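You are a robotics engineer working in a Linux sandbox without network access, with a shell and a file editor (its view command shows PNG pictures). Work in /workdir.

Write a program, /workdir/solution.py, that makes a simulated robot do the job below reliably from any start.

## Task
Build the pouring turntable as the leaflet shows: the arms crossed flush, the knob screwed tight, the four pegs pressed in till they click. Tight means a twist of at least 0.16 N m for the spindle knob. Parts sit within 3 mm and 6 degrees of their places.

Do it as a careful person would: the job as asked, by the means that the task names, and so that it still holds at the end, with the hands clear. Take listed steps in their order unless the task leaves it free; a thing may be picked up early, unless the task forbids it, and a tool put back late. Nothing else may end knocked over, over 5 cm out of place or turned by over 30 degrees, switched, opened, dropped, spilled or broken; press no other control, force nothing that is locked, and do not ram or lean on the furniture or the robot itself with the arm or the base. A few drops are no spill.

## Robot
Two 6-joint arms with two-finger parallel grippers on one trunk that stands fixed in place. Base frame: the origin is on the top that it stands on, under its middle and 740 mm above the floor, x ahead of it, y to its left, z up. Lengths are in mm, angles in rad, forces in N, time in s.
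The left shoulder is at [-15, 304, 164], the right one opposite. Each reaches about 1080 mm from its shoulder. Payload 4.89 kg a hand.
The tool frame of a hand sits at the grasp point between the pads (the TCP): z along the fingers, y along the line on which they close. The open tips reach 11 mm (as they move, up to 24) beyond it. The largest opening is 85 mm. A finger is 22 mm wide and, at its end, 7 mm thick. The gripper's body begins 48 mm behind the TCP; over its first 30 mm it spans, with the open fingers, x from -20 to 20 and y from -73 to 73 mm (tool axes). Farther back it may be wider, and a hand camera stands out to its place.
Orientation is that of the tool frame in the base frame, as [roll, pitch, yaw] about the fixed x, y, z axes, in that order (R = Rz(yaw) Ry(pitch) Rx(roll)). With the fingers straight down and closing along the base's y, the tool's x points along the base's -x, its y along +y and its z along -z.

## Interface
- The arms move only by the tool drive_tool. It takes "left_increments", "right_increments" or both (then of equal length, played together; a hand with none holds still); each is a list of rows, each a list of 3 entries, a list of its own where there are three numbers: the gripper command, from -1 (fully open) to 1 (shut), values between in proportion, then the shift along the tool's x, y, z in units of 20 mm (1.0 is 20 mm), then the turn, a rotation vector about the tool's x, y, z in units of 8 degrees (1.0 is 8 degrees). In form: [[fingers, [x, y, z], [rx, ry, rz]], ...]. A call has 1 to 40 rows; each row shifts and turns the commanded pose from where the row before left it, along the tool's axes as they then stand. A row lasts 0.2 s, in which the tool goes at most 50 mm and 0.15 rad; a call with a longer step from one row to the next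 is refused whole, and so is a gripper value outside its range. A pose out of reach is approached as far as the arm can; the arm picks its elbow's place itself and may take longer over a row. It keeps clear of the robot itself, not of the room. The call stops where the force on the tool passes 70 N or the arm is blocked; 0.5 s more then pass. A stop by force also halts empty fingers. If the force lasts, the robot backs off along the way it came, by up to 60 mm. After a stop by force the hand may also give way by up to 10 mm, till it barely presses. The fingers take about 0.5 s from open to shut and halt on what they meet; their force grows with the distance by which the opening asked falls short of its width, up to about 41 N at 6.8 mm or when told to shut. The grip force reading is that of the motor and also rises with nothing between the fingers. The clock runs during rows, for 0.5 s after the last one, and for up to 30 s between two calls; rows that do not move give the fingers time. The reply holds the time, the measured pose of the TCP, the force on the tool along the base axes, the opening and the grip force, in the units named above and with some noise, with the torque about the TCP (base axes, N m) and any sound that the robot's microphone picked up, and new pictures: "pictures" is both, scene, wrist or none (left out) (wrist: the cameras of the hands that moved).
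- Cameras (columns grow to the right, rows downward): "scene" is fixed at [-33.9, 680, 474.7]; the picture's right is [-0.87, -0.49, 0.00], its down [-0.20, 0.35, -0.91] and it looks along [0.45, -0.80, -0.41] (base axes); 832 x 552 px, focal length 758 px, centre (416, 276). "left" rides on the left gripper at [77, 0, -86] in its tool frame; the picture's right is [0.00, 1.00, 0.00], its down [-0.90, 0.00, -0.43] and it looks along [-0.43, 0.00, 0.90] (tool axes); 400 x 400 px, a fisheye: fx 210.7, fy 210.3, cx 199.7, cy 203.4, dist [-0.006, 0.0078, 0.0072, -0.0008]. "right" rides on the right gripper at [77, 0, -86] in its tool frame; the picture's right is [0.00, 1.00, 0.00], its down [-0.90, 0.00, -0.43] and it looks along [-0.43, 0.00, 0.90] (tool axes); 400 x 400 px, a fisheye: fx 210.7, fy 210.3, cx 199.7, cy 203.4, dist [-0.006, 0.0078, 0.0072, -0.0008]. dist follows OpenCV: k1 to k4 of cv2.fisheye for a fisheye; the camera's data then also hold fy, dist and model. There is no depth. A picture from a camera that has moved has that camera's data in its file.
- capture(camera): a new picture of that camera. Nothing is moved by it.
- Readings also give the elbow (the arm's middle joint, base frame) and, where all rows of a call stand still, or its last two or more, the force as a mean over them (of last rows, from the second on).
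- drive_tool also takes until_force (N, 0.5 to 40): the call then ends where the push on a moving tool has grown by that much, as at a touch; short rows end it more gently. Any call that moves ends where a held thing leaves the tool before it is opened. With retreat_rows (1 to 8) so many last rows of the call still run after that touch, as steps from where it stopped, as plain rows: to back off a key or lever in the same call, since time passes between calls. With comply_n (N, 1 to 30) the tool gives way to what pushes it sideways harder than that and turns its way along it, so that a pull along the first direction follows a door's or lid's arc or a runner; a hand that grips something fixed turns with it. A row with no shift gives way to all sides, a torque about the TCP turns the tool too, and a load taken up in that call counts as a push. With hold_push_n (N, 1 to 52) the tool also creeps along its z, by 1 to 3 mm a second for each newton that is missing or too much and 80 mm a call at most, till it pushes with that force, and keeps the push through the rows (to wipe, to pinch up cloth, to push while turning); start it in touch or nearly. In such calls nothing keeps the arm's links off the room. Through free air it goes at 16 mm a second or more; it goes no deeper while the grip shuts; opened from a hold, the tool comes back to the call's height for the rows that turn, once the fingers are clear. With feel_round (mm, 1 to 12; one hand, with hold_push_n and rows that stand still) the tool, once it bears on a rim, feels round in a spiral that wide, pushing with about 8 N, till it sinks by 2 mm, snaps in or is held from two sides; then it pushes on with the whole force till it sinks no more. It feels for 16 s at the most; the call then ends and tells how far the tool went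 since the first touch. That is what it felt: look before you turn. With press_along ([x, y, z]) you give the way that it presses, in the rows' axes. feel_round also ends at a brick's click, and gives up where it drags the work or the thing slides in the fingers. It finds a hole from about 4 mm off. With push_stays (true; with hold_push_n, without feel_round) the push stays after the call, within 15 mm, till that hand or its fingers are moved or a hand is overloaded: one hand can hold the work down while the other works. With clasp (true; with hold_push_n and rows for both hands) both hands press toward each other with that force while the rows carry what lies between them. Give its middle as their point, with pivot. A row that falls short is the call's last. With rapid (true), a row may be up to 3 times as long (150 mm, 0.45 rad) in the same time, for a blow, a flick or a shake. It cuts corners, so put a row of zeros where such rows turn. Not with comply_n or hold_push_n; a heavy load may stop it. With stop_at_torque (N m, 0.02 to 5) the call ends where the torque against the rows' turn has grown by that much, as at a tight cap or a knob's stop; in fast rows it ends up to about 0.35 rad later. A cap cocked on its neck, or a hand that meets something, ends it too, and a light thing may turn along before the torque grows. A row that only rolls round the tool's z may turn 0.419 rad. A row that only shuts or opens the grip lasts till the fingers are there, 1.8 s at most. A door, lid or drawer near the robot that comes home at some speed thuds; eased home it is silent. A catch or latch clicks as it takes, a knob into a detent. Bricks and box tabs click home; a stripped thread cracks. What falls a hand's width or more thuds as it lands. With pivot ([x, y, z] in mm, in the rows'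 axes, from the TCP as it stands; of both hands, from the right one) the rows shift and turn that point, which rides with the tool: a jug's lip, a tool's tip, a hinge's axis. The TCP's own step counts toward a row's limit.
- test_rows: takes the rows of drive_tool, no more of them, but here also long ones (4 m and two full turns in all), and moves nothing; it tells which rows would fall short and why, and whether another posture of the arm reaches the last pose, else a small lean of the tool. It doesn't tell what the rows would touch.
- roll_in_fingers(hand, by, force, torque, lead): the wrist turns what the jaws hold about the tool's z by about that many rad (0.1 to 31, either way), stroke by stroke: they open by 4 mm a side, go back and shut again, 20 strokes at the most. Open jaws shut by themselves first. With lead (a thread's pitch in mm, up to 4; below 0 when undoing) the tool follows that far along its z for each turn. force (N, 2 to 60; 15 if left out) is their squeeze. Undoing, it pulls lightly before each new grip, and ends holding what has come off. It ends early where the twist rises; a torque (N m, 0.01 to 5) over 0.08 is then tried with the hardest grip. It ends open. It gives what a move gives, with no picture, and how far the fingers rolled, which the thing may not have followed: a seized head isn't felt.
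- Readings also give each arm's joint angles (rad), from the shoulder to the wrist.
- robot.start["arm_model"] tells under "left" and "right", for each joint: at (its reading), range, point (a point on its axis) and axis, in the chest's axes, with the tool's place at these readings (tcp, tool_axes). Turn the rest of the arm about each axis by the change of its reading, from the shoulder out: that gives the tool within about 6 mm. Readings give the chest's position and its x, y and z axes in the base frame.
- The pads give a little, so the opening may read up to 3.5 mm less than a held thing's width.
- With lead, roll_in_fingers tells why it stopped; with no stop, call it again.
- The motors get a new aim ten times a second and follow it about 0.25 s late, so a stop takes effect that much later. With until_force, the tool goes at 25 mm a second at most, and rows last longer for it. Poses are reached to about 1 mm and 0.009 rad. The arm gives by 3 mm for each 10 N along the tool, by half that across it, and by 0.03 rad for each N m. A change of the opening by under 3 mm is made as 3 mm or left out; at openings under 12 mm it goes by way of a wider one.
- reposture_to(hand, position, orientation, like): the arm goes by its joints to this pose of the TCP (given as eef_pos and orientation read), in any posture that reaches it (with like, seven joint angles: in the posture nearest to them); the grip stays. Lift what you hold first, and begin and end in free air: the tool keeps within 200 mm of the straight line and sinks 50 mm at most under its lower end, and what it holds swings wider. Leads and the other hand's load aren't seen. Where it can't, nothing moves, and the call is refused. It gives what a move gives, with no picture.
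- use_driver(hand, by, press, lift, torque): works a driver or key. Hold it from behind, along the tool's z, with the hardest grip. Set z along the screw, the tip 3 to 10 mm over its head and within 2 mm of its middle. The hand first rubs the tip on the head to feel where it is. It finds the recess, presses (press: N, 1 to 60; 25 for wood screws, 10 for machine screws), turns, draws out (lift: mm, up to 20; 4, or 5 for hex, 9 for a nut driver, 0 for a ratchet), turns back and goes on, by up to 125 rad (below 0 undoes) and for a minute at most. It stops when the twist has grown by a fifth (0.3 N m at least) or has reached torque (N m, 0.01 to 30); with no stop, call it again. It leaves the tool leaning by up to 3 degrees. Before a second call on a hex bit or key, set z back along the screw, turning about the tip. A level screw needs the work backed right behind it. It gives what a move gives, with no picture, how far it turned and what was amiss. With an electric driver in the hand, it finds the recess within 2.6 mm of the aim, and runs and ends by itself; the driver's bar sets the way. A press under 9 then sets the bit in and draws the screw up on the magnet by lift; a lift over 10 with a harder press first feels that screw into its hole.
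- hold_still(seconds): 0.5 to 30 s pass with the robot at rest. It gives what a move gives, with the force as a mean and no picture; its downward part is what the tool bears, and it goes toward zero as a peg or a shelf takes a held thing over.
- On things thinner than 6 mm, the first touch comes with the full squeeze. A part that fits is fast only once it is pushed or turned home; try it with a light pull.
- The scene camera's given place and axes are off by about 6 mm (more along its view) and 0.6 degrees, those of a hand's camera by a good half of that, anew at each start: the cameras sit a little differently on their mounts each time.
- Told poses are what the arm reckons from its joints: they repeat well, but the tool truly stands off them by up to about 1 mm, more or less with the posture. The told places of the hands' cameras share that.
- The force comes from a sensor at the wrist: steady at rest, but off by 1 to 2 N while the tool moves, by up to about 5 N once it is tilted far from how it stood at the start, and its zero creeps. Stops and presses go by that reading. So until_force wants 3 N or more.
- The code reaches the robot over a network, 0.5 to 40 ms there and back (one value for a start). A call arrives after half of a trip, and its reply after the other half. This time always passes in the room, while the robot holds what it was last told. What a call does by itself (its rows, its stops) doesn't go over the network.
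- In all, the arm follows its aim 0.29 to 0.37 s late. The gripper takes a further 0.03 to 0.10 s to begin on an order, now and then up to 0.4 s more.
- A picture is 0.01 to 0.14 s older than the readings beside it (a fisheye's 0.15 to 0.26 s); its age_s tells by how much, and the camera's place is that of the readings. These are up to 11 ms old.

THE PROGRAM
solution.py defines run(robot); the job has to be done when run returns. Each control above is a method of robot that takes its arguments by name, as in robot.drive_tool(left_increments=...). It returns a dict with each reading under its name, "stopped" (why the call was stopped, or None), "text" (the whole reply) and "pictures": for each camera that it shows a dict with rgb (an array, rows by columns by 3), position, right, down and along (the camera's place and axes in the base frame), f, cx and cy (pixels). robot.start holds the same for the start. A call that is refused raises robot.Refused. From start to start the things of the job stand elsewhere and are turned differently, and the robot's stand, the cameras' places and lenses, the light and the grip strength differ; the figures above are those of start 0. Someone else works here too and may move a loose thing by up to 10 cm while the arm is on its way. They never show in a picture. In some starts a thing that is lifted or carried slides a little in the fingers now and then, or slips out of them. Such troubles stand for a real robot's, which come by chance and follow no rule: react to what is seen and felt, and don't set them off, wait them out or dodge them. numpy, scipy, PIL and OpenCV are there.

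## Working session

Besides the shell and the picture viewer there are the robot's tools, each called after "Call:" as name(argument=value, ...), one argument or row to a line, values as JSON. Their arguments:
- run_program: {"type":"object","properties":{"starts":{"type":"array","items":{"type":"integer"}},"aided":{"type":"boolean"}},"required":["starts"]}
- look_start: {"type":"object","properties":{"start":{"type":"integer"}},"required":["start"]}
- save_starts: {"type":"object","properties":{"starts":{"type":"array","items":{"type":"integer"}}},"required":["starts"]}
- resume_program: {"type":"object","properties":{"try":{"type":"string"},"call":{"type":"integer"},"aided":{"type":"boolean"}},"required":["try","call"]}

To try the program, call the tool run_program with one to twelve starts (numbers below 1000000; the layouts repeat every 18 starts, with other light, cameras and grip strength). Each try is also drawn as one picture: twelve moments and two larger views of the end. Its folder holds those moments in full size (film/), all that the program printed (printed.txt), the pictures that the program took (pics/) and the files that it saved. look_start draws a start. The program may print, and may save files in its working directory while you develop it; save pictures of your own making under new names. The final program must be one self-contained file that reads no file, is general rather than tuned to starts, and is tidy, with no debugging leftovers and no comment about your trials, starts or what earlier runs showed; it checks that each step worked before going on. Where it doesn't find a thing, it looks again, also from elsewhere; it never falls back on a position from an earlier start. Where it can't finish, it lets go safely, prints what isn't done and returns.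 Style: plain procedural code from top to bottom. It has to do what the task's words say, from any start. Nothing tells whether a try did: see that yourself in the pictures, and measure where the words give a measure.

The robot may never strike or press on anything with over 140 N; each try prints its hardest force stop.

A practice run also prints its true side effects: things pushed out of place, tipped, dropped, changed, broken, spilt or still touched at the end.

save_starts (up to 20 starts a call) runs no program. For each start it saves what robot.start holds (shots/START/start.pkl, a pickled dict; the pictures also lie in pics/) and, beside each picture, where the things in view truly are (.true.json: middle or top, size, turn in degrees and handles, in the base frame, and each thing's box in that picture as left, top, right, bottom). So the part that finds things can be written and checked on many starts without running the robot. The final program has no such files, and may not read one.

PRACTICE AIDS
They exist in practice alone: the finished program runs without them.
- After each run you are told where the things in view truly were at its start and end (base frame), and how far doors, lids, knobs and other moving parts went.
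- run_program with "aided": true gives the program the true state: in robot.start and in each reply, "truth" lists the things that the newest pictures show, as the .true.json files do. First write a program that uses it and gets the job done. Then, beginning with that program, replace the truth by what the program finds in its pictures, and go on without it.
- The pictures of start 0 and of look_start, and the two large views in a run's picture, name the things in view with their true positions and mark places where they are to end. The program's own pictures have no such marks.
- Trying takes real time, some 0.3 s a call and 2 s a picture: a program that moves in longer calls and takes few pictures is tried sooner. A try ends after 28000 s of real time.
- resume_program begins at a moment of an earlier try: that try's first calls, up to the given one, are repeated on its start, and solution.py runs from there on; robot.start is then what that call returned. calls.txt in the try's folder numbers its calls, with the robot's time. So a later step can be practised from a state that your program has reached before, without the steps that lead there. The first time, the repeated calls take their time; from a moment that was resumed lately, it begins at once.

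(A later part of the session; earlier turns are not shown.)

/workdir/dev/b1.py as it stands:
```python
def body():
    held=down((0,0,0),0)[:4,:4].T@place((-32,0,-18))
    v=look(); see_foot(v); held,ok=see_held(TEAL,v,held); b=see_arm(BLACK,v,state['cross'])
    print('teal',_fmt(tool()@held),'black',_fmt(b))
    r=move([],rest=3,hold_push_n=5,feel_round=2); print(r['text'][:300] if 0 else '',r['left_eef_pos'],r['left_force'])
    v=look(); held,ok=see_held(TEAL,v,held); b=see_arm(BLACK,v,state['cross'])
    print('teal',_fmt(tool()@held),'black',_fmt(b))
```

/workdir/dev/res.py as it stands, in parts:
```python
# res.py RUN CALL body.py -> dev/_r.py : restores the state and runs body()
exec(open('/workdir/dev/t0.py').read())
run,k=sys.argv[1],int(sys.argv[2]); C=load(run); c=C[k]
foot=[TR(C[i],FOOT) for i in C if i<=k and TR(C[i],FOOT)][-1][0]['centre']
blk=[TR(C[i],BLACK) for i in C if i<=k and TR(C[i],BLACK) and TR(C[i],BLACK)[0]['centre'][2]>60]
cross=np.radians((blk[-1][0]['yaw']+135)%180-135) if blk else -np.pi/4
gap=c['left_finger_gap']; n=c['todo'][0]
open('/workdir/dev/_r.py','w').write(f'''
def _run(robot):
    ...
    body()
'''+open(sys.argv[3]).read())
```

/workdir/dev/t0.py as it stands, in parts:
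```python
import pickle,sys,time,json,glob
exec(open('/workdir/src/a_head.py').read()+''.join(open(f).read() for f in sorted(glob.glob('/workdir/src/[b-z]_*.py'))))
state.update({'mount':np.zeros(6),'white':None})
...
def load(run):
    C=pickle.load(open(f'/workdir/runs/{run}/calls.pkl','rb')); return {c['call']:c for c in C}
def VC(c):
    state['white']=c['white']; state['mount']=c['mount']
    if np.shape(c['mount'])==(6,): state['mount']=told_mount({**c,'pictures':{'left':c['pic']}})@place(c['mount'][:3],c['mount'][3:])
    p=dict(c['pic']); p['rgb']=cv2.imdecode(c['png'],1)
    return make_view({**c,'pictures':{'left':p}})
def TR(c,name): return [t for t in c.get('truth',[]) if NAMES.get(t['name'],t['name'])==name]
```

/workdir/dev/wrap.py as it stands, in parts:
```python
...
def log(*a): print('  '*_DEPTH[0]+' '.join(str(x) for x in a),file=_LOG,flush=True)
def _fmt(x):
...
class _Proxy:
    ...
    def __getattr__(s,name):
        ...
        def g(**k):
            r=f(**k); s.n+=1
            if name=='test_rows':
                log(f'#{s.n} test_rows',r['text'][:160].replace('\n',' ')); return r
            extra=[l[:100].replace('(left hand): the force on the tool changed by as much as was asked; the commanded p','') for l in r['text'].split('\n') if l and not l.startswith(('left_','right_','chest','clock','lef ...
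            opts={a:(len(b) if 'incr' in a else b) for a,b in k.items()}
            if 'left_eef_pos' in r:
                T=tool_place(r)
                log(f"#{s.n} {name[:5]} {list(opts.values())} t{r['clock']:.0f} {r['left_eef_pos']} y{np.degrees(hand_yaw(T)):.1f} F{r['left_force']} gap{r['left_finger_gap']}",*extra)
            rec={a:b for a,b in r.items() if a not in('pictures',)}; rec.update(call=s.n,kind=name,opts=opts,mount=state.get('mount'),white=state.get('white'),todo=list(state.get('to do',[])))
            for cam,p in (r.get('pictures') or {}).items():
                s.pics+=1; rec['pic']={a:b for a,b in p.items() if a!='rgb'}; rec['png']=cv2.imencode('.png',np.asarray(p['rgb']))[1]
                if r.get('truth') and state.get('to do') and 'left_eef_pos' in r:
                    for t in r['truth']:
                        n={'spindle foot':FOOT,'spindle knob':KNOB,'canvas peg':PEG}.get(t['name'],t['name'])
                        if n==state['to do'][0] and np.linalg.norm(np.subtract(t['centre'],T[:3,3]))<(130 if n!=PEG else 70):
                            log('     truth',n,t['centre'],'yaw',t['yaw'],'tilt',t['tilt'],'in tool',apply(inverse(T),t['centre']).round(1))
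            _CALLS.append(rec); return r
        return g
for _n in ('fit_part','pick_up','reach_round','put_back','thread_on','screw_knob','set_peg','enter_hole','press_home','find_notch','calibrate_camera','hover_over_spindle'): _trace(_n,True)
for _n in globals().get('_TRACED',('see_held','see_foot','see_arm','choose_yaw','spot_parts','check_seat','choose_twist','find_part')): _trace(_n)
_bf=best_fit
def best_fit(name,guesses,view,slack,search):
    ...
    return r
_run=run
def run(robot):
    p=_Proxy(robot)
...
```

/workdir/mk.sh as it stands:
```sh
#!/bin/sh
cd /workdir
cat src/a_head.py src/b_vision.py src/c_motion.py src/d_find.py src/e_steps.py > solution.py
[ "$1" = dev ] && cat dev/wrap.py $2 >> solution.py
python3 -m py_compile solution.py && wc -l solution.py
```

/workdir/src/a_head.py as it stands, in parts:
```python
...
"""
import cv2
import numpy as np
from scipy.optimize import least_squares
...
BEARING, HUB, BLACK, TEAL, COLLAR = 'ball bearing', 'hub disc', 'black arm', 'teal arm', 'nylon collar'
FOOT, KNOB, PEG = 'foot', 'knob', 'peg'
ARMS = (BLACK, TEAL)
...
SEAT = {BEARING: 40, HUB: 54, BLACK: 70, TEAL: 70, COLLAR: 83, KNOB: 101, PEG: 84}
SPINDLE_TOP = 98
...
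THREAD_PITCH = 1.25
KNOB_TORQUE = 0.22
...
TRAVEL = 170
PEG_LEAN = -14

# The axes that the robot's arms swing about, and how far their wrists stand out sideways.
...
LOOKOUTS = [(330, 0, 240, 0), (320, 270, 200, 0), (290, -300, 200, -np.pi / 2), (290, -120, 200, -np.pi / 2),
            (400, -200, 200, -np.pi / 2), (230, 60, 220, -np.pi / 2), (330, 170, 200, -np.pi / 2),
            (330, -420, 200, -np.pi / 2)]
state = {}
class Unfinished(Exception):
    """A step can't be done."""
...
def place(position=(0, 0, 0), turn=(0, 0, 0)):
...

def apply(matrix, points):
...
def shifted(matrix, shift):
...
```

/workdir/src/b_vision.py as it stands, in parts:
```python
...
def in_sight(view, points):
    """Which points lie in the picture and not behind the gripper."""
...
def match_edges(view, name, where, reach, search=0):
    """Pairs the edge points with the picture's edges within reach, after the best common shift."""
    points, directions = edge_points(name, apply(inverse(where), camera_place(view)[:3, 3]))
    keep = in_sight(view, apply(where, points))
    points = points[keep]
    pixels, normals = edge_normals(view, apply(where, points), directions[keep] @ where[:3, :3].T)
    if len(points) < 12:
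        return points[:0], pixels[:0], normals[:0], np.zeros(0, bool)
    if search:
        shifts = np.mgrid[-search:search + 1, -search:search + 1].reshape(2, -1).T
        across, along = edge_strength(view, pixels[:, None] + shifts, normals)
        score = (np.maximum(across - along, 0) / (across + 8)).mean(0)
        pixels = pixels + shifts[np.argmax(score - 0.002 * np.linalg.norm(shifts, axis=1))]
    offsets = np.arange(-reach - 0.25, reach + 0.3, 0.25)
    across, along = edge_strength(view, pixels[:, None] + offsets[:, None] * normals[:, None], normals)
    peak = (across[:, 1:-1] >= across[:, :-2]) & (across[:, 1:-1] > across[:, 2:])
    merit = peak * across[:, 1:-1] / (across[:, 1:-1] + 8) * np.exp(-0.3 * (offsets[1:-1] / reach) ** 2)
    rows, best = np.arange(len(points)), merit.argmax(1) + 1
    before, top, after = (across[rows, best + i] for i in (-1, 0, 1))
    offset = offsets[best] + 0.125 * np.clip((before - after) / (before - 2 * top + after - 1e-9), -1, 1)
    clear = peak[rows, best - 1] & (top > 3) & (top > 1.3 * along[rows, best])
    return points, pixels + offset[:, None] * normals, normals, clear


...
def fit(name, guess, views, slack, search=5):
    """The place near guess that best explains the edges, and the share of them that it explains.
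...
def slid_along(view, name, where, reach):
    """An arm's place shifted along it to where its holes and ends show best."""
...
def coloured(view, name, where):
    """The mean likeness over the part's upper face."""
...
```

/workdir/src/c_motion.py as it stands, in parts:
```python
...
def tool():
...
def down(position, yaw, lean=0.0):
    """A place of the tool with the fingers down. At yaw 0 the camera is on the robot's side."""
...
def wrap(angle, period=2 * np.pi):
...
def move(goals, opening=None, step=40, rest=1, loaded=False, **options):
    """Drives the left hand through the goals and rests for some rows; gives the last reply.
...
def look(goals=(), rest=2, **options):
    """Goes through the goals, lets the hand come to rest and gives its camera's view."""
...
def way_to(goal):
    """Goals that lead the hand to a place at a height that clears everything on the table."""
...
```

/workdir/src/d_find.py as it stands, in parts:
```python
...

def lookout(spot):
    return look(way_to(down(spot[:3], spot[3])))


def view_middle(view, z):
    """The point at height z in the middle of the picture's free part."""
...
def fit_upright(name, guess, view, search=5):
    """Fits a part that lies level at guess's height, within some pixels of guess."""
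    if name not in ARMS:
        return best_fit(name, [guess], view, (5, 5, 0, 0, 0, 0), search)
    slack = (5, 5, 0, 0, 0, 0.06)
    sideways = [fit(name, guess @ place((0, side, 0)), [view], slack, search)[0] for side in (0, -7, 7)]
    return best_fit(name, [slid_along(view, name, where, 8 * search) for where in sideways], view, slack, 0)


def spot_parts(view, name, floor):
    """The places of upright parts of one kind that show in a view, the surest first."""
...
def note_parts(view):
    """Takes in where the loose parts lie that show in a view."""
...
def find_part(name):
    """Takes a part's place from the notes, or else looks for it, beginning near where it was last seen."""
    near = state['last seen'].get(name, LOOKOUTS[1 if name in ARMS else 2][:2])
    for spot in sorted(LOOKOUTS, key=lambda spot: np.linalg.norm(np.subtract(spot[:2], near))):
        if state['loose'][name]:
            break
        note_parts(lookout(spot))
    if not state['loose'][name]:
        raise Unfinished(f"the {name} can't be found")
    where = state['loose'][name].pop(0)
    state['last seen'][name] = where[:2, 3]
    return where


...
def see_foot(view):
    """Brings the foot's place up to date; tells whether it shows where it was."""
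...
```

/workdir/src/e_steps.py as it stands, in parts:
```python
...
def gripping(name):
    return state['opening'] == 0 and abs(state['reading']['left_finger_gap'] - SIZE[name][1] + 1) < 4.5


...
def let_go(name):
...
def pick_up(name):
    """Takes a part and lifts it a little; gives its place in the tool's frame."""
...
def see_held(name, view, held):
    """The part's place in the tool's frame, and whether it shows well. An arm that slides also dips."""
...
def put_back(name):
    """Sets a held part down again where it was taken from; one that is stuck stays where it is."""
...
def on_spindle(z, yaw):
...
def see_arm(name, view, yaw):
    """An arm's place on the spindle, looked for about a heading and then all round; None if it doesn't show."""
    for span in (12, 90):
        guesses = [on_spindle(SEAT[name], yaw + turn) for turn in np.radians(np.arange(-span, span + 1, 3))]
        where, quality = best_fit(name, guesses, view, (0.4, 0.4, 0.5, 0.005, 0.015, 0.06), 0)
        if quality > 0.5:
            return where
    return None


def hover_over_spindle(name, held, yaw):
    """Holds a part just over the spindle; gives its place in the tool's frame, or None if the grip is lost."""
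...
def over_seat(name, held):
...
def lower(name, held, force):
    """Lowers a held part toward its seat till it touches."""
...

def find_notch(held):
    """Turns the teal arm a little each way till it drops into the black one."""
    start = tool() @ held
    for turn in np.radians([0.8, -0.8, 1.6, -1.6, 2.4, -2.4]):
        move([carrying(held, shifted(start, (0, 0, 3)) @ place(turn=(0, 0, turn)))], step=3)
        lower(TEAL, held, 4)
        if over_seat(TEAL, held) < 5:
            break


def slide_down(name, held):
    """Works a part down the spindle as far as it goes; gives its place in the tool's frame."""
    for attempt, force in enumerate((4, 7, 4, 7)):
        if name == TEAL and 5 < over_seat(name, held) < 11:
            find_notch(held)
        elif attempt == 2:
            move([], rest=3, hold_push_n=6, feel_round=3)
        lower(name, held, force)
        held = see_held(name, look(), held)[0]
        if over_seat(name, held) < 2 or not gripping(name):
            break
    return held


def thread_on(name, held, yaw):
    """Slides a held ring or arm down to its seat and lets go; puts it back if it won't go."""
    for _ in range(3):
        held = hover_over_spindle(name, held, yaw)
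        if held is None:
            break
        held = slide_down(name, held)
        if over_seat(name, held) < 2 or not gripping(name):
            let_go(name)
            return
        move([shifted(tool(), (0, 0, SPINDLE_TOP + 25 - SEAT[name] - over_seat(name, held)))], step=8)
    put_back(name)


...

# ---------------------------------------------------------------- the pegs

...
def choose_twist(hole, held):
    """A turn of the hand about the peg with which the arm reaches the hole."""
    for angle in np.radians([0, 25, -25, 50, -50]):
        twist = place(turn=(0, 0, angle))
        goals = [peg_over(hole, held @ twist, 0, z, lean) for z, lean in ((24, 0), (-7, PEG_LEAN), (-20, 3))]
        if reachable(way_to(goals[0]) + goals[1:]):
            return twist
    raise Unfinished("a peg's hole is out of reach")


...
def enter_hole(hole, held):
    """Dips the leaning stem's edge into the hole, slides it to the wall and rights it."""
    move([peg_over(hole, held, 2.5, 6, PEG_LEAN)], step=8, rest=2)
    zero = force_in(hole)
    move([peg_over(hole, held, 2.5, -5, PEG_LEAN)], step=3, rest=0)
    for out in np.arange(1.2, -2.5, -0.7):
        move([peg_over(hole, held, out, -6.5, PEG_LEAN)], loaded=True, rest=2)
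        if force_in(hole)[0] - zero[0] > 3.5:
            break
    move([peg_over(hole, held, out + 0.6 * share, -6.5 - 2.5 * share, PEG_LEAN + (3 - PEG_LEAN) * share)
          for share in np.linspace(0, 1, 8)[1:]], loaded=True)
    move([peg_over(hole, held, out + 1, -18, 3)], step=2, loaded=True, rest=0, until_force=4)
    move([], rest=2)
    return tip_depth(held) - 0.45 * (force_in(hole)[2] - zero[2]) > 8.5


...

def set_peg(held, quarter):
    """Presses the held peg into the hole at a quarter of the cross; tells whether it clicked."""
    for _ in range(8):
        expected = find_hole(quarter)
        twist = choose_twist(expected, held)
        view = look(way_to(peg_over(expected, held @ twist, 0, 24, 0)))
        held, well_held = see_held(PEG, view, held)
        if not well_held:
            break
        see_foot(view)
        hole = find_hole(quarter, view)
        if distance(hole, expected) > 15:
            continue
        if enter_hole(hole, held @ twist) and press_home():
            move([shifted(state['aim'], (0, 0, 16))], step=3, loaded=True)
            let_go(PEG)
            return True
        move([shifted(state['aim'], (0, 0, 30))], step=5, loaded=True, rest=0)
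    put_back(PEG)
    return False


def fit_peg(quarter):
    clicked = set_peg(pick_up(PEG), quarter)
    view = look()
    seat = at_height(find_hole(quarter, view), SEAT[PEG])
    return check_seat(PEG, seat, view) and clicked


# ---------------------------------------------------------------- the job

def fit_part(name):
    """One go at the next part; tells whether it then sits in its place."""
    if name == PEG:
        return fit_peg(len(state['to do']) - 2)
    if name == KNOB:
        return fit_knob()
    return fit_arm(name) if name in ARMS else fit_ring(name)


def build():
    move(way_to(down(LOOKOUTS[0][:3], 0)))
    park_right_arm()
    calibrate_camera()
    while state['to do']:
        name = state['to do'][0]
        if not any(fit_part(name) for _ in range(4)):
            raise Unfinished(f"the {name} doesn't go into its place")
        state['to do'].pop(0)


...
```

```bash
cd /workdir && python3 dev/res.py 015_start42 77 dev/b1.py && ./mk.sh dev dev/_r.py
```

```text
1071 solution.py
```

Call:
resume_program(
  try="015_start42",
  call=77,
  aided=true,
)

```text
start 42: the program ran to its end; ended at 164 s after 3 calls; force stops 0; side effects: spin high is still touched; picture: runs/018_start42/film.png
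truly, at the start (base frame, mm): spindle foot middle [284.0, 13.0, 49.0], turned -23.0 degrees; ball bearing middle [231.0, -241.0, 10.0], turned 103.0 degrees; hub disc middle [259.0, -337.0, 12.0], turned 103.0 degrees; nylon collar middle [304.0, -224.0, 9.0], turned 103.0 degrees; black arm middle [274.0, 274.0, 12.0], turned -178.0 degrees; teal arm middle [277.0, 205.0, 12.0], turned -178.0 degrees; spindle knob middle [336.0, -319.0, 17.0], turned 103.0 degrees; canvas peg middle [373.0, -188.0, 24.0], turned 103.0 degrees; canvas peg middle [384.0, -237.0, 24.0], turned 103.0 degrees; canvas peg middle [395.0, -285.0, 24.0], turned 103.0 degrees; canvas peg middle [407.0, -334.0, 24.0], turned 103.0 degrees; turntable leaflet middle [586.0, 46.0, 133.0], turned -90.0 degrees; turntable parts tray middle [317.0, -278.0, 9.0], turned -77.0 degrees; turntable arms tray middle [275.0, 239.0, 6.0], turned -88.0 degrees
truly, at the end (base frame, mm): spindle foot middle [284.0, 13.0, 49.0], turned -23.0 degrees; hub disc middle [284.0, 13.0, 54.0], turned 117.0 degrees; nylon collar middle [304.0, -224.0, 9.0], turned 103.0 degrees; black arm middle [284.0, 13.0, 70.0], turned 134.0 degrees; teal arm middle [285.0, 13.0, 70.0], turned -136.0 degrees; canvas peg middle [373.0, -188.0, 24.0], turned 103.0 degrees; canvas peg middle [384.0, -237.0, 24.0], turned 103.0 degrees; canvas peg middle [395.0, -285.0, 24.0], turned 103.0 degrees; canvas peg middle [407.0, -334.0, 24.0], turned 103.0 degrees; turntable arms tray middle [275.0, 239.0, 6.0], turned -88.0 degrees; turntable leaflet middle [586.0, 46.0, 133.0], turned -90.0 degrees; turntable parts tray middle [317.0, -278.0, 9.0], turned -77.0 degrees
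teal <284.7,13.4,78.1 h44.4 t0.2> black <284.5,13.0,70.0 h-45.3 t0.1>
 [307.9, 35.7, 88.5] [-0.3, -0.4, 0.0]
teal <284.3,12.5,70.4 h43.9 t0.3> black <284.1,13.1,70.2 h-45.9 t0.1>
left ['teal arm', 'nylon collar', 'knob', 'peg', 'peg', 'peg', 'peg'] clock 164.1 calls 3 pics 2
```

```bash
cd /workdir && python3 - <<'E'
p='src/e_steps.py'; s=open(p).read()
a=s.index("def find_notch"); b=s.index("def thread_on")
s=s[:a]+'''def slide_down(name, held):
    """Works a part down the spindle, feeling round where it catches; gives its place in the tool's frame."""
    for attempt, force in enumerate((4, 7, 4, 4, 4)):
        if attempt > 1:
            move([], rest=3, hold_push_n=6, feel_round=3)
        lower(name, held, force)
        held = see_held(name, look(), held)[0]
        if over_seat(name, held) < 2 or not gripping(name):
            break
    return held


'''+s[b:]
s=s.replace("""    for span in (12, 90):
        guesses""","""    for span in (9, 90):
        guesses""")
s=s.replace("""        guesses = [on_spindle(SEAT[name], yaw + turn) for turn in np.radians(np.arange(-span, span + 1, 3))]
        where, quality = best_fit(name, guesses, view, (0.4, 0.4, 0.5, 0.005, 0.015, 0.06), 0)
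        if quality > 0.5:
            return where
""","""        guesses = [on_spindle(SEAT[name], yaw + turn) for turn in np.radians(np.arange(-span, span + 1, 3))]
        guesses = [guess for guess in guesses if coloured(view, name, guess) > 0.3]
        if guesses:
            where, quality = best_fit(name, guesses, view, (0.4, 0.4, 0.5, 0.005, 0.015, 0.06), 0)
            if quality > 0.45:
                return where
""")
s=s.replace("PEG_LEAN + (3 - PEG_LEAN) * share","PEG_LEAN + (ENTRY - PEG_LEAN) * share").replace("out + 1, -18, 3)","out + 1, -18, ENTRY)")
open(p,'w').write(s)
p='src/b_vision.py'; s=open(p).read()
s=s.replace("""    keep = in_sight(view, apply(where, points))
    points = points[keep]
    pixels, normals""","""    keep = in_sight(view, apply(where, points))
    if name in ARMS and KNOB not in state['to do']:
        keep &= np.abs(points[:, 0]) > 30
    points = points[keep]
    pixels, normals""")
open(p,'w').write(s)
p='dev/wrap.py'; s=open(p).read()
s=s.replace("'find_notch',",""); open(p,'w').write(s)
p='dev/t0.py'; s=open(p).read()
s=s.replace("state['white']=c['white'];","state['white']=c['white']; state['to do']=c['todo'];"); open(p,'w').write(s)
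E
cat > dev/b2.py <<'E'
ENTRY=3
def body():
    global ENTRY
    see_foot(lookout(LOOKOUTS[0]))
    for quarter,ENTRY in ((2,0),(1,0),(0,-2),(-1,1.5)):
        ok=set_peg(pick_up(PEG),quarter)
        v=look(); t=[t for t in state['reading']['truth'] if t['name']=='canvas peg' and np.linalg.norm(np.subtract(t['centre'],tool()[:3,3]))<80]
        print(quarter,ENTRY,ok,t)
E
python3 dev/res.py 015_start33 114 dev/b2.py && ./mk.sh dev dev/_r.py; grep -E "^ *#11[2-5] " runs/015_start33/log.txt | cut -c1-120
```

```text
1064 solution.py
    #112 drive [3] t390 [281.3, -2.3, 127.3] y-40.7 F[0.4, 0.7, 0.1] gap51.3
    #113 drive [2] t391 [281.1, -2.2, 149.7] y-40.7 F[-0.1, 0.4, -0.3] gap51.3
  #114 drive [3, 'wrist'] t392 [281.8, -3.5, 150.7] y-45.0 F[0.5, 0.1, -0.1] gap51.3
        #115 test_rows every row is in reach
```

Call:
resume_program(
  try="015_start33",
  call=114,
  aided=true,
)

```text
start 33: the program ran to its end; ended at 579 s after 120 calls; force stops 0; side effects: none; picture: runs/019_start33/film.png
truly, at the start (base frame, mm): spindle foot middle [282.0, -3.0, 49.0], turned 119.0 degrees; ball bearing middle [208.0, -220.0, 10.0], turned 94.0 degrees; hub disc middle [221.0, -319.0, 12.0], turned 94.0 degrees; nylon collar middle [283.0, -214.0, 9.0], turned 94.0 degrees; black arm middle [322.0, 317.0, 12.0], turned -177.0 degrees; teal arm middle [326.0, 247.0, 12.0], turned -177.0 degrees; spindle knob middle [301.0, -313.0, 17.0], turned 94.0 degrees; canvas peg middle [356.0, -188.0, 24.0], turned 94.0 degrees; canvas peg middle [360.0, -238.0, 24.0], turned 94.0 degrees; canvas peg middle [364.0, -288.0, 24.0], turned 94.0 degrees; canvas peg middle [368.0, -338.0, 24.0], turned 94.0 degrees; turntable leaflet middle [599.0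, 15.0, 133.0], turned -90.0 degrees; turntable parts tray middle [287.0, -269.0, 9.0], turned -86.0 degrees; turntable arms tray middle [324.0, 282.0, 6.0], turned -87.0 degrees
truly, at the end (base frame, mm): spindle foot middle [281.0, -2.0, 49.0], turned 119.0 degrees; hub disc middle [282.0, -2.0, 54.0], turned 125.0 degrees; black arm middle [282.0, -2.0, 70.0], turned 136.0 degrees; teal arm middle [282.0, -2.0, 70.0], turned -134.0 degrees; spindle knob middle [281.0, -2.0, 101.0], turned 150.0 degrees; canvas peg middle [201.0, 77.0, 84.0], turned -65.0 degrees; canvas peg middle [203.0, -82.0, 84.0], turned 51.0 degrees; canvas peg middle [362.0, -80.0, 85.0], turned 140.0 degrees; turntable parts tray middle [288.0, -269.0, 9.0], turned -86.0 degrees; turntable leaflet middle [599.0, 15.0, 133.0], turned -90.0 degrees; turntable arms tray middle [324.0, 282.0, 6.0], turned -87.0 degrees
2 0 True [{'name': 'canvas peg', 'centre': [202.0, 78.0, 84.0], 'size': [18.0, 18.0, 34.0], 'yaw': -65.0, 'tilt': 2, 'foot_top_z': [67.0, 102.0]}]
1 0 True [{'name': 'canvas peg', 'centre': [361.0, 77.0, 84.0], 'size': [18.0, 18.0, 34.0], 'yaw': -130.0, 'tilt': 1, 'foot_top_z': [67.0, 102.0]}]
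0 -2 True [{'name': 'canvas peg', 'centre': [360.0, -80.0, 85.0], 'size': [18.0, 18.0, 34.0], 'yaw': 140.0, 'tilt': 2, 'foot_top_z': [67.0, 102.0]}]
-1 1.5 True [{'name': 'canvas peg', 'centre': [203.0, -82.0, 84.0], 'size': [18.0, 18.0, 34.0], 'yaw': 51.0, 'tilt': 2, 'foot_top_z': [67.0, 102.0]}]
left ['knob', 'peg', 'peg', 'peg', 'peg'] clock 578.6 calls 120 pics 22
```

```bash
cd /workdir && awk '/>> enter_hole/{p=1} /<< set_peg/{p=0} p' runs/019_start33/log.txt | cut -c1-125 | grep -v "^ *>> press\|<< press"; grep "fit see_arm" runs/019_start33/log.txt
```

```text
  >> enter_hole [<202.4,77.9,78.0 h134.9 t0.0>, <-0.3,0.3,23.8 h155.0 t179.8>]
    #12 drive [5] t417 [208.2, 73.4, 123.3] y110.8 F[-0.7, 1.2, 0.5] gap17.5
    #13 drive [4] t418 [207.6, 71.6, 112.8] y110.8 F[1.0, -0.9, 1.0] gap17.5
    #14 drive [3] t420 [208.0, 71.2, 111.4] y110.8 F[-0.4, 0.9, 1.6] gap17.5
    #15 drive [3] t421 [209.0, 71.3, 111.6] y110.8 F[-1.6, 2.3, 1.5] gap17.5
    #16 drive [3] t422 [208.9, 70.9, 111.7] y110.8 F[-3.0, 3.2, 1.3] gap17.5
    #17 drive [3] t423 [208.8, 69.9, 111.8] y110.9 F[-3.9, 4.3, 1.1] gap17.5
    #18 drive [8] t426 [201.8, 77.0, 110.5] y110.2 F[-2.9, 4.2, 2.4] gap17.5
    #19 drive [5, 4] t427 [202.3, 77.3, 109.5] y110.2 F[-0.3, 0.9, 1.0] gap17.5 stopped in row 4 
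    #20 drive [2] t428 [202.8, 77.5, 109.0] y110.1 F[-1.8, 2.5, 2.2] gap17.5
  << enter_hole  -> True
    #21 drive [3] t429 [202.3, 77.4, 108.4] y110.2 F[-2.7, 3.0, 4.1] gap17.5
    #22 drive [3] t431 [202.2, 77.6, 107.0] y110.2 F[-1.4, 1.8, 5.8] gap17.5
    #23 drive [3] t432 [202.0, 76.8, 104.4] y110.2 F[-4.3, 4.1, 6.7] gap17.5
    #24 drive [3] t433 [202.2, 77.2, 103.6] y110.2 F[-2.4, 2.2, 8.2] gap17.5
    #25 drive [3] t434 [202.2, 77.2, 102.4] y110.2 F[-2.2, 2.3, 10.8] gap17.5
    #26 drive [3] t436 [202.2, 77.0, 101.5] y110.2 F[-2.2, 2.3, 12.4] gap17.5
    #27 drive [3] t437 [202.2, 77.2, 98.5] y110.2 F[-2.3, 3.1, 11.5] gap17.5 heard: snap
  #28 drive [7] t439 [202.5, 76.9, 110.8] y110.2 F[0.2, 0.4, -1.0] gap17.5
  #29 drive [3] t441 [202.5, 76.9, 110.8] y110.2 F[0.3, 0.3, -0.3] gap32.3
  #30 drive [2] t442 [202.4, 77.2, 150.2] y110.2 F[0.2, 0.6, -0.4] gap32.3
  >> enter_hole [<360.8,77.1,78.0 h45.0 t0.0>, <0.4,0.5,23.1 h-180.0 t179.8>]
    #41 drive [5] t464 [356.5, 71.9, 123.0] y45.0 F[0.0, 0.3, 0.8] gap17.5
    #42 drive [4] t465 [355.7, 71.8, 112.1] y45.0 F[-0.2, 0.2, 2.0] gap17.5
    #43 drive [3] t467 [355.0, 70.4, 110.7] y45.0 F[-2.0, -1.6, 2.6] gap17.5
    #44 drive [3] t468 [354.9, 70.3, 111.1] y45.0 F[-0.8, -0.3, 2.1] gap17.5
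    #45 drive [3] t469 [354.4, 70.1, 111.0] y45.1 F[1.6, 2.0, 1.9] gap17.5
    #46 drive [3] t471 [354.2, 70.0, 111.1] y45.1 F[1.3, 1.8, 1.7] gap17.5
    #47 drive [3] t472 [353.8, 70.2, 110.6] y45.1 F[3.4, 3.7, 2.2] gap17.5
    #48 drive [8] t474 [361.2, 76.2, 110.0] y45.0 F[2.4, 2.9, 2.5] gap17.5
    #49 drive [5, 4] t476 [360.9, 76.7, 106.0] y45.0 F[1.0, 1.4, 3.0] gap17.5 stopped in row 5 
    #50 drive [2] t477 [360.9, 76.7, 106.1] y45.0 F[0.9, 1.6, 2.8] gap17.5
  << enter_hole  -> True
    #51 drive [3] t478 [360.6, 76.9, 105.5] y45.0 F[1.7, 3.3, 5.1] gap17.5
    #52 drive [3] t479 [361.0, 76.4, 104.1] y45.0 F[2.1, 2.3, 7.7] gap17.5
    #53 drive [3] t481 [361.1, 76.4, 103.2] y45.0 F[1.6, 2.2, 9.5] gap17.5
    #54 drive [3] t482 [361.5, 76.3, 102.3] y45.0 F[1.3, 2.2, 11.5] gap17.5
    #55 drive [3] t483 [362.0, 75.6, 101.1] y45.0 F[1.3, 1.8, 14.6] gap17.5
    #56 drive [3] t485 [361.5, 75.7, 98.4] y45.0 F[1.9, 2.4, 12.5] gap17.5 heard: snap
  #57 drive [7] t487 [360.7, 77.0, 109.5] y45.0 F[0.5, 0.9, -0.9] gap17.5
  #58 drive [3] t488 [360.3, 76.0, 109.6] y45.0 F[0.1, 0.2, -0.1] gap32.3
  #59 drive [3] t489 [360.0, 76.3, 150.6] y45.0 F[0.6, 0.4, 0.1] gap32.3
  >> enter_hole [<360.9,-80.8,78.0 h-44.5 t0.0>, <0.5,0.3,23.4 h180.0 t179.8>]
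    #70 drive [5] t508 [355.6, -75.8, 123.7] y-44.6 F[1.1, -0.1, 0.6] gap17.5
    #71 drive [4] t509 [355.9, -75.9, 112.4] y-44.7 F[1.2, 0.1, 1.6] gap17.5
    #72 drive [3] t511 [354.7, -75.7, 110.7] y-44.7 F[0.1, 0.6, 2.2] gap17.5
    #73 drive [3] t512 [355.3, -74.8, 110.9] y-44.7 F[1.8, -1.1, 1.5] gap17.5
    #74 drive [3] t513 [354.6, -74.8, 111.4] y-44.7 F[2.4, -2.1, 1.2] gap17.5
    #75 drive [3] t515 [354.7, -74.3, 111.1] y-44.6 F[4.0, -3.8, 1.8] gap17.5
    #76 drive [8] t517 [360.4, -80.3, 110.1] y-44.5 F[2.5, -1.7, 2.9] gap17.5
    #77 drive [5, 4] t518 [360.4, -80.4, 107.4] y-44.5 F[0.7, -0.2, 1.9] gap17.5 stopped in row 5 
    #78 drive [2] t519 [360.4, -80.4, 107.6] y-44.5 F[0.1, 0.5, 1.4] gap17.5
  << enter_hole  -> True
    #79 drive [3] t521 [360.4, -80.5, 106.6] y-44.5 F[-0.1, 0.8, 3.6] gap17.5
    #80 drive [3] t522 [360.7, -80.2, 105.4] y-44.5 F[-0.1, 0.4, 5.9] gap17.5
    #81 drive [3] t523 [360.5, -80.4, 104.8] y-44.5 F[0.1, 0.5, 7.6] gap17.5
    #82 drive [3] t524 [360.2, -80.8, 104.1] y-44.5 F[0.0, 0.8, 9.5] gap17.5
    #83 drive [3] t526 [360.0, -80.7, 102.6] y-44.5 F[-0.9, 1.5, 12.2] gap17.5
    #84 drive [3] t527 [359.8, -80.7, 101.6] y-44.5 F[-1.0, 1.8, 14.6] gap17.5
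    #85 drive [3] t528 [360.1, -80.7, 100.8] y-44.5 F[-1.7, 2.4, 17.4] gap17.5
    #86 drive [3] t530 [360.0, -80.7, 99.9] y-44.5 F[-2.1, 2.9, 20.1] gap17.5
    #87 drive [3] t531 [359.9, -80.6, 97.1] y-44.5 F[-1.6, 2.0, 17.7] gap17.5 heard: snap
  #88 drive [7] t533 [359.9, -80.3, 106.1] y-44.5 F[2.3, -1.8, 0.3] gap17.5
  #89 drive [3] t534 [359.8, -80.1, 105.1] y-44.5 F[0.3, 0.3, -0.1] gap32.3
  #90 drive [3] t536 [360.0, -80.1, 150.7] y-44.5 F[0.0, 0.2, -0.2] gap32.3
  >> enter_hole [<202.9,-82.8,78.0 h-134.0 t0.0>, <0.3,0.1,23.0 h180.0 t179.7>]
    #101 drive [5] t552 [208.0, -77.1, 123.0] y-134.2 F[0.5, 0.1, 0.1] gap17.5
    #102 drive [4] t554 [207.3, -77.9, 112.4] y-133.7 F[0.5, 0.3, 1.9] gap17.5
    #103 drive [3] t555 [207.5, -76.9, 110.9] y-133.7 F[0.6, 0.0, 1.9] gap17.5
    #104 drive [3] t556 [208.4, -75.9, 110.8] y-133.7 F[1.9, 1.3, 1.3] gap17.5
    #105 drive [3] t557 [208.8, -76.1, 110.8] y-133.7 F[0.7, 0.0, 1.0] gap17.5
    #106 drive [3] t559 [208.7, -75.5, 110.4] y-133.8 F[-1.5, -1.9, 2.2] gap17.5
    #107 drive [3] t560 [209.6, -75.3, 110.6] y-133.8 F[-2.5, -2.6, 1.4] gap17.5
    #108 drive [8] t562 [201.8, -83.2, 109.7] y-133.8 F[0.1, -0.2, 2.0] gap17.5
    #109 drive [5, 4] t564 [202.3, -83.1, 105.8] y-133.8 F[0.0, 0.2, 2.8] gap17.5 stopped in row 5 
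    #110 drive [2] t565 [202.3, -83.1, 106.2] y-133.8 F[0.0, 0.5, 2.2] gap17.5
  << enter_hole  -> True
    #111 drive [3] t566 [202.1, -83.4, 105.2] y-133.8 F[0.4, 0.4, 4.9] gap17.5
    #112 drive [3] t568 [202.4, -83.7, 104.3] y-133.8 F[0.4, 0.8, 6.5] gap17.5
    #113 drive [3] t569 [202.4, -83.5, 103.0] y-133.8 F[-0.2, -0.5, 9.1] gap17.5
    #114 drive [3] t570 [202.9, -83.7, 102.3] y-133.8 F[0.7, 1.1, 10.7] gap17.5
    #115 drive [3] t571 [202.7, -83.7, 101.3] y-133.8 F[0.2, 0.2, 12.8] gap17.5
    #116 drive [3] t573 [203.5, -84.2, 97.9] y-133.8 F[0.4, 1.3, 11.1] gap17.5 heard: snap
  #117 drive [7] t575 [202.2, -83.0, 109.7] y-133.8 F[0.2, 0.5, -0.9] gap17.5
  #118 drive [3] t576 [202.2, -83.0, 109.6] y-133.8 F[0.1, 0.4, -0.2] gap32.3
  #119 drive [3] t578 [202.1, -82.9, 150.7] y-133.8 F[0.1, 0.3, -0.1] gap32.3
       fit see_arm black arm [<281.5,-1.5,69.8 h134.9 t0.5>, 0.56] col 0.91
       fit see_arm teal arm [<281.5,-2.1,69.9 h45.0 t0.2>, 0.60] col 0.71
       fit see_arm black arm [<281.0,-2.3,69.9 h-44.5 t0.2>, 0.56] col 0.75
       fit see_arm teal arm [<280.7,-2.2,69.9 h-134.0 t0.3>, 0.59] col 0.71
```

```bash
cd /workdir && python3 - <<'E'
p='src/e_steps.py'; s=open(p).read()
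a=s.index("def thread_on"); b=s.index("# ---------------------------------------------------------------- the pegs")
s=s[:a]+'''def shows_seated(name, yaw):
    """Looks whether a part lies at its seat; one that shows higher up the spindle is noted as loose."""
    view = look(way_to(down(on_spindle(150, 0)[:3, 3], yaw)))
    see_foot(view)
    guesses = [on_spindle(z, yaw) for z in np.arange(SEAT[name], SPINDLE_TOP + 14, 3)]
    where, quality = best_fit(name, guesses, view, (0.5, 0.5, 2, 0, 0, 0.06 * (name in ARMS)), 0)
    if quality < 0.6 or coloured(view, name, where) < 0.3:
        return False
    if where[2, 3] > SEAT[name] + 2.5:
        state['loose'][name] = [where]
    return where[2, 3] <= SEAT[name] + 2.5


def thread_on(name):
    """Takes a ring or an arm and slides it down the spindle; tells whether it lies at its seat."""
    yaw = {BLACK: state['cross'], TEAL: state['cross'] + np.pi / 2}.get(name, -np.pi / 2)
    held = pick_up(name)
    for _ in range(3):
        held = hover_over_spindle(name, held, yaw)
        if held is None:
            break
        held = slide_down(name, held)
        if not gripping(name):
            break
        if over_seat(name, held) < 2:
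            let_go(name)
            return True
        move([shifted(tool(), (0, 0, SPINDLE_TOP + 25 - SEAT[name] - over_seat(name, held)))], step=8)
    put_back(name)
    return shows_seated(name, yaw)


def screw_on_knob():
    """Takes the knob, sets it on the thread and screws it down; tells whether it is tight."""
    yaw = -np.pi / 4
    held = hover_over_spindle(KNOB, pick_up(KNOB), yaw)
    if held is None:
        put_back(KNOB)
        shows_seated(KNOB, yaw)
        return False
    lower(KNOB, held, 4)
    for _ in range(6):
        state['reading'] = state['robot'].roll_in_fingers(hand='left', by=12, lead=THREAD_PITCH, torque=KNOB_TORQUE)
        tight = 'rose to the torque' in state['reading']['text']
        if tight:
            break
    screwed_down = over_seat(KNOB, held) < 2.5
    let_go(KNOB)
    if not tight or not (screwed_down or shows_seated(KNOB, yaw)):
        raise Unfinished("the knob doesn't screw down tight")
    return True


'''+s[b:]
a=s.index("def fit_peg"); b=s.index("def build")
s=s[:a]+'''# ---------------------------------------------------------------- the job

def fit_part(name):
    """One go at the next part; tells whether it then sits in its place."""
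    if name == PEG:
        return set_peg(len(state['to do']) - 2)
    return screw_on_knob() if name == KNOB else thread_on(name)


'''+s[b:]
s=s.replace('''def set_peg(held, quarter):
    """Presses the held peg into the hole at a quarter of the cross; tells whether it clicked."""
''','''def set_peg(quarter):
    """Takes a peg and presses it into the hole at a quarter of the cross; tells whether it clicked."""
    held = pick_up(PEG)
''')
s=s.replace("ENTRY","PRESS_LEAN").replace("(-20, 3))","(-20, PRESS_LEAN))")
open(p,'w').write(s)
p='src/a_head.py'; s=open(p).read()
s=s.replace("PEG_LEAN = -14\n","\n# How a peg leans outward, in degrees: as it enters its hole, and as it is pressed, since the arm then dips.\nPEG_LEAN = -14\nPRESS_LEAN = 2.5\n")
open(p,'w').write(s)
p='src/d_find.py'; s=open(p).read()
s=s.replace('''    sideways = [fit(name, guess @ place((0, side, 0)), [view], slack, search)[0] for side in (0, -7, 7)]
    return best_fit(name, [slid_along(view, name, where, 8 * search) for where in sideways], view, slack, 0)
''','''    best = guess, 0.0
    for side, turn in itertools.product((0, -7, 7), (0, -0.05, 0.05)):
        where = fit(name, guess @ place((0, side, 0), (0, 0, turn)), [view], slack, search)[0]
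        found = fit(name, slid_along(view, name, where, 16 * search), [view], slack, 0)
        best = max(best, found, key=lambda result: result[1])
        if best[1] > 0.8:
            break
    return best
''')
s=s.replace("note_parts(lookout(spot))","note_parts(lookout(spot, opening=85))").replace('''def lookout(spot):
    return look(way_to(down(spot[:3], spot[3])))''','''def lookout(spot, **options):
    return look(way_to(down(spot[:3], spot[3])), **options)''')
open(p,'w').write(s)
p='src/a_head.py'; s=open(p).read()
s=s.replace("import cv2\n","import itertools\n\nimport cv2\n"); open(p,'w').write(s)
p='dev/wrap.py'; s=open(p).read()
s=s.replace("'screw_knob'","'screw_on_knob'").replace("'check_seat'","'shows_seated'")
s=s.replace("_run=run\n",'''_fu=fit_upright
def fit_upright(name,guess,view,*a):
    r=_fu(name,guess,view,*a)
    if a and name in ARMS: log('   fit upright',name,_fmt(r),'col %.2f'%coloured(view,name,r[0]))
    return r
_run=run
''')
open(p,'w').write(s)
E
cat > dev/det.py <<'E'
# detection rate on stored lookout views
exec(open('/workdir/dev/t0.py').read())
import os,collections
names=sys.argv[2:]; T=0; N=0
for run in sorted(glob.glob('/workdir/runs/'+sys.argv[1]+'*')):
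    run=os.path.basename(run); C=load(run)
    for k,c in C.items():
        if 'png' not in c or k<13 or c['left_eef_pos'][2]<195 or not c.get('truth'): continue
        v=VC(c)
        for n in names:
            tr=[t for t in TR(c,n) if t['centre'][2]<30 and t['tilt']<5]
            vis=[t for t in tr if in_sight(v,np.array([t['centre']],float))[0] and np.linalg.norm(np.subtract(t['centre'],view_middle(v,20))[:2])<190]
            if n not in c['todo']: continue
            t0=time.time(); f=spot_parts(v,n,7 if n==PEG else 4); T+=time.time()-t0; N+=1
            miss=[t['centre'] for t in vis if all(np.linalg.norm(w[:3,3]-t['centre'])>4 for w in f)]
            false=[w[:3,3].round() for w in (f if n==PEG else f[:1]) if all(np.linalg.norm(w[:3,3]-t['centre'])>4 for t in tr)]
            if miss or false: print(run,k,n,'at',np.round(c['left_eef_pos']),'gap',c['left_finger_gap'],'missed',miss,'false',false,[t['centre'] for t in tr] if false else '')
print(N,'searches',T/N,'s each')
E
time python3 dev/det.py '01[345]' 'black arm' 'teal arm'
```

```text
014_start30 13 teal arm at [329.   1. 240.] gap 85.2 missed [] false [array([413., 200.,  12.])] [[302.0, 219.0, 12.0]]
014_start30 21 teal arm at [354. -10. 200.] gap 85.2 missed [] false [array([413., 201.,  12.])] [[302.0, 219.0, 12.0]]
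014_start31 13 teal arm at [330.   1. 240.] gap 85.1 missed [] false [array([422., 217.,  12.])] [[311.0, 237.0, 12.0]]
014_start32 46 black arm at [230.  60. 220.] gap 50.4 missed [] false [array([318., 296.,  12.])] [[318.0, 303.0, 12.0]]
014_start32 55 black arm at [230.  60. 220.] gap 50.4 missed [] false [array([318., 296.,  12.])] [[318.0, 303.0, 12.0]]
014_start32 64 black arm at [230.  60. 220.] gap 50.4 missed [] false [array([317., 296.,  12.])] [[318.0, 303.0, 12.0]]
207 searches 2.0225054998904612 s each
real	7m0.880s
user	6m59.208s
sys	0m0.762s
```

```bash
cd /workdir && cat mk.sh && wc -l src/*.py && ./mk.sh dev && python3 -c "import ast;ast.parse(open('solution.py').read())" && ls runs | tail -5
```

```text
#!/bin/sh
cd /workdir
cat src/a_head.py src/b_vision.py src/c_motion.py src/d_find.py src/e_steps.py > solution.py
[ "$1" = dev ] && cat dev/wrap.py $2 >> solution.py
python3 -m py_compile solution.py && wc -l solution.py
  102 src/a_head.py
  282 src/b_vision.py
  116 src/c_motion.py
  114 src/d_find.py
  360 src/e_steps.py
  974 total
1038 solution.py
015_start44
016_start37
017_start34
018_start42
019_start33
```

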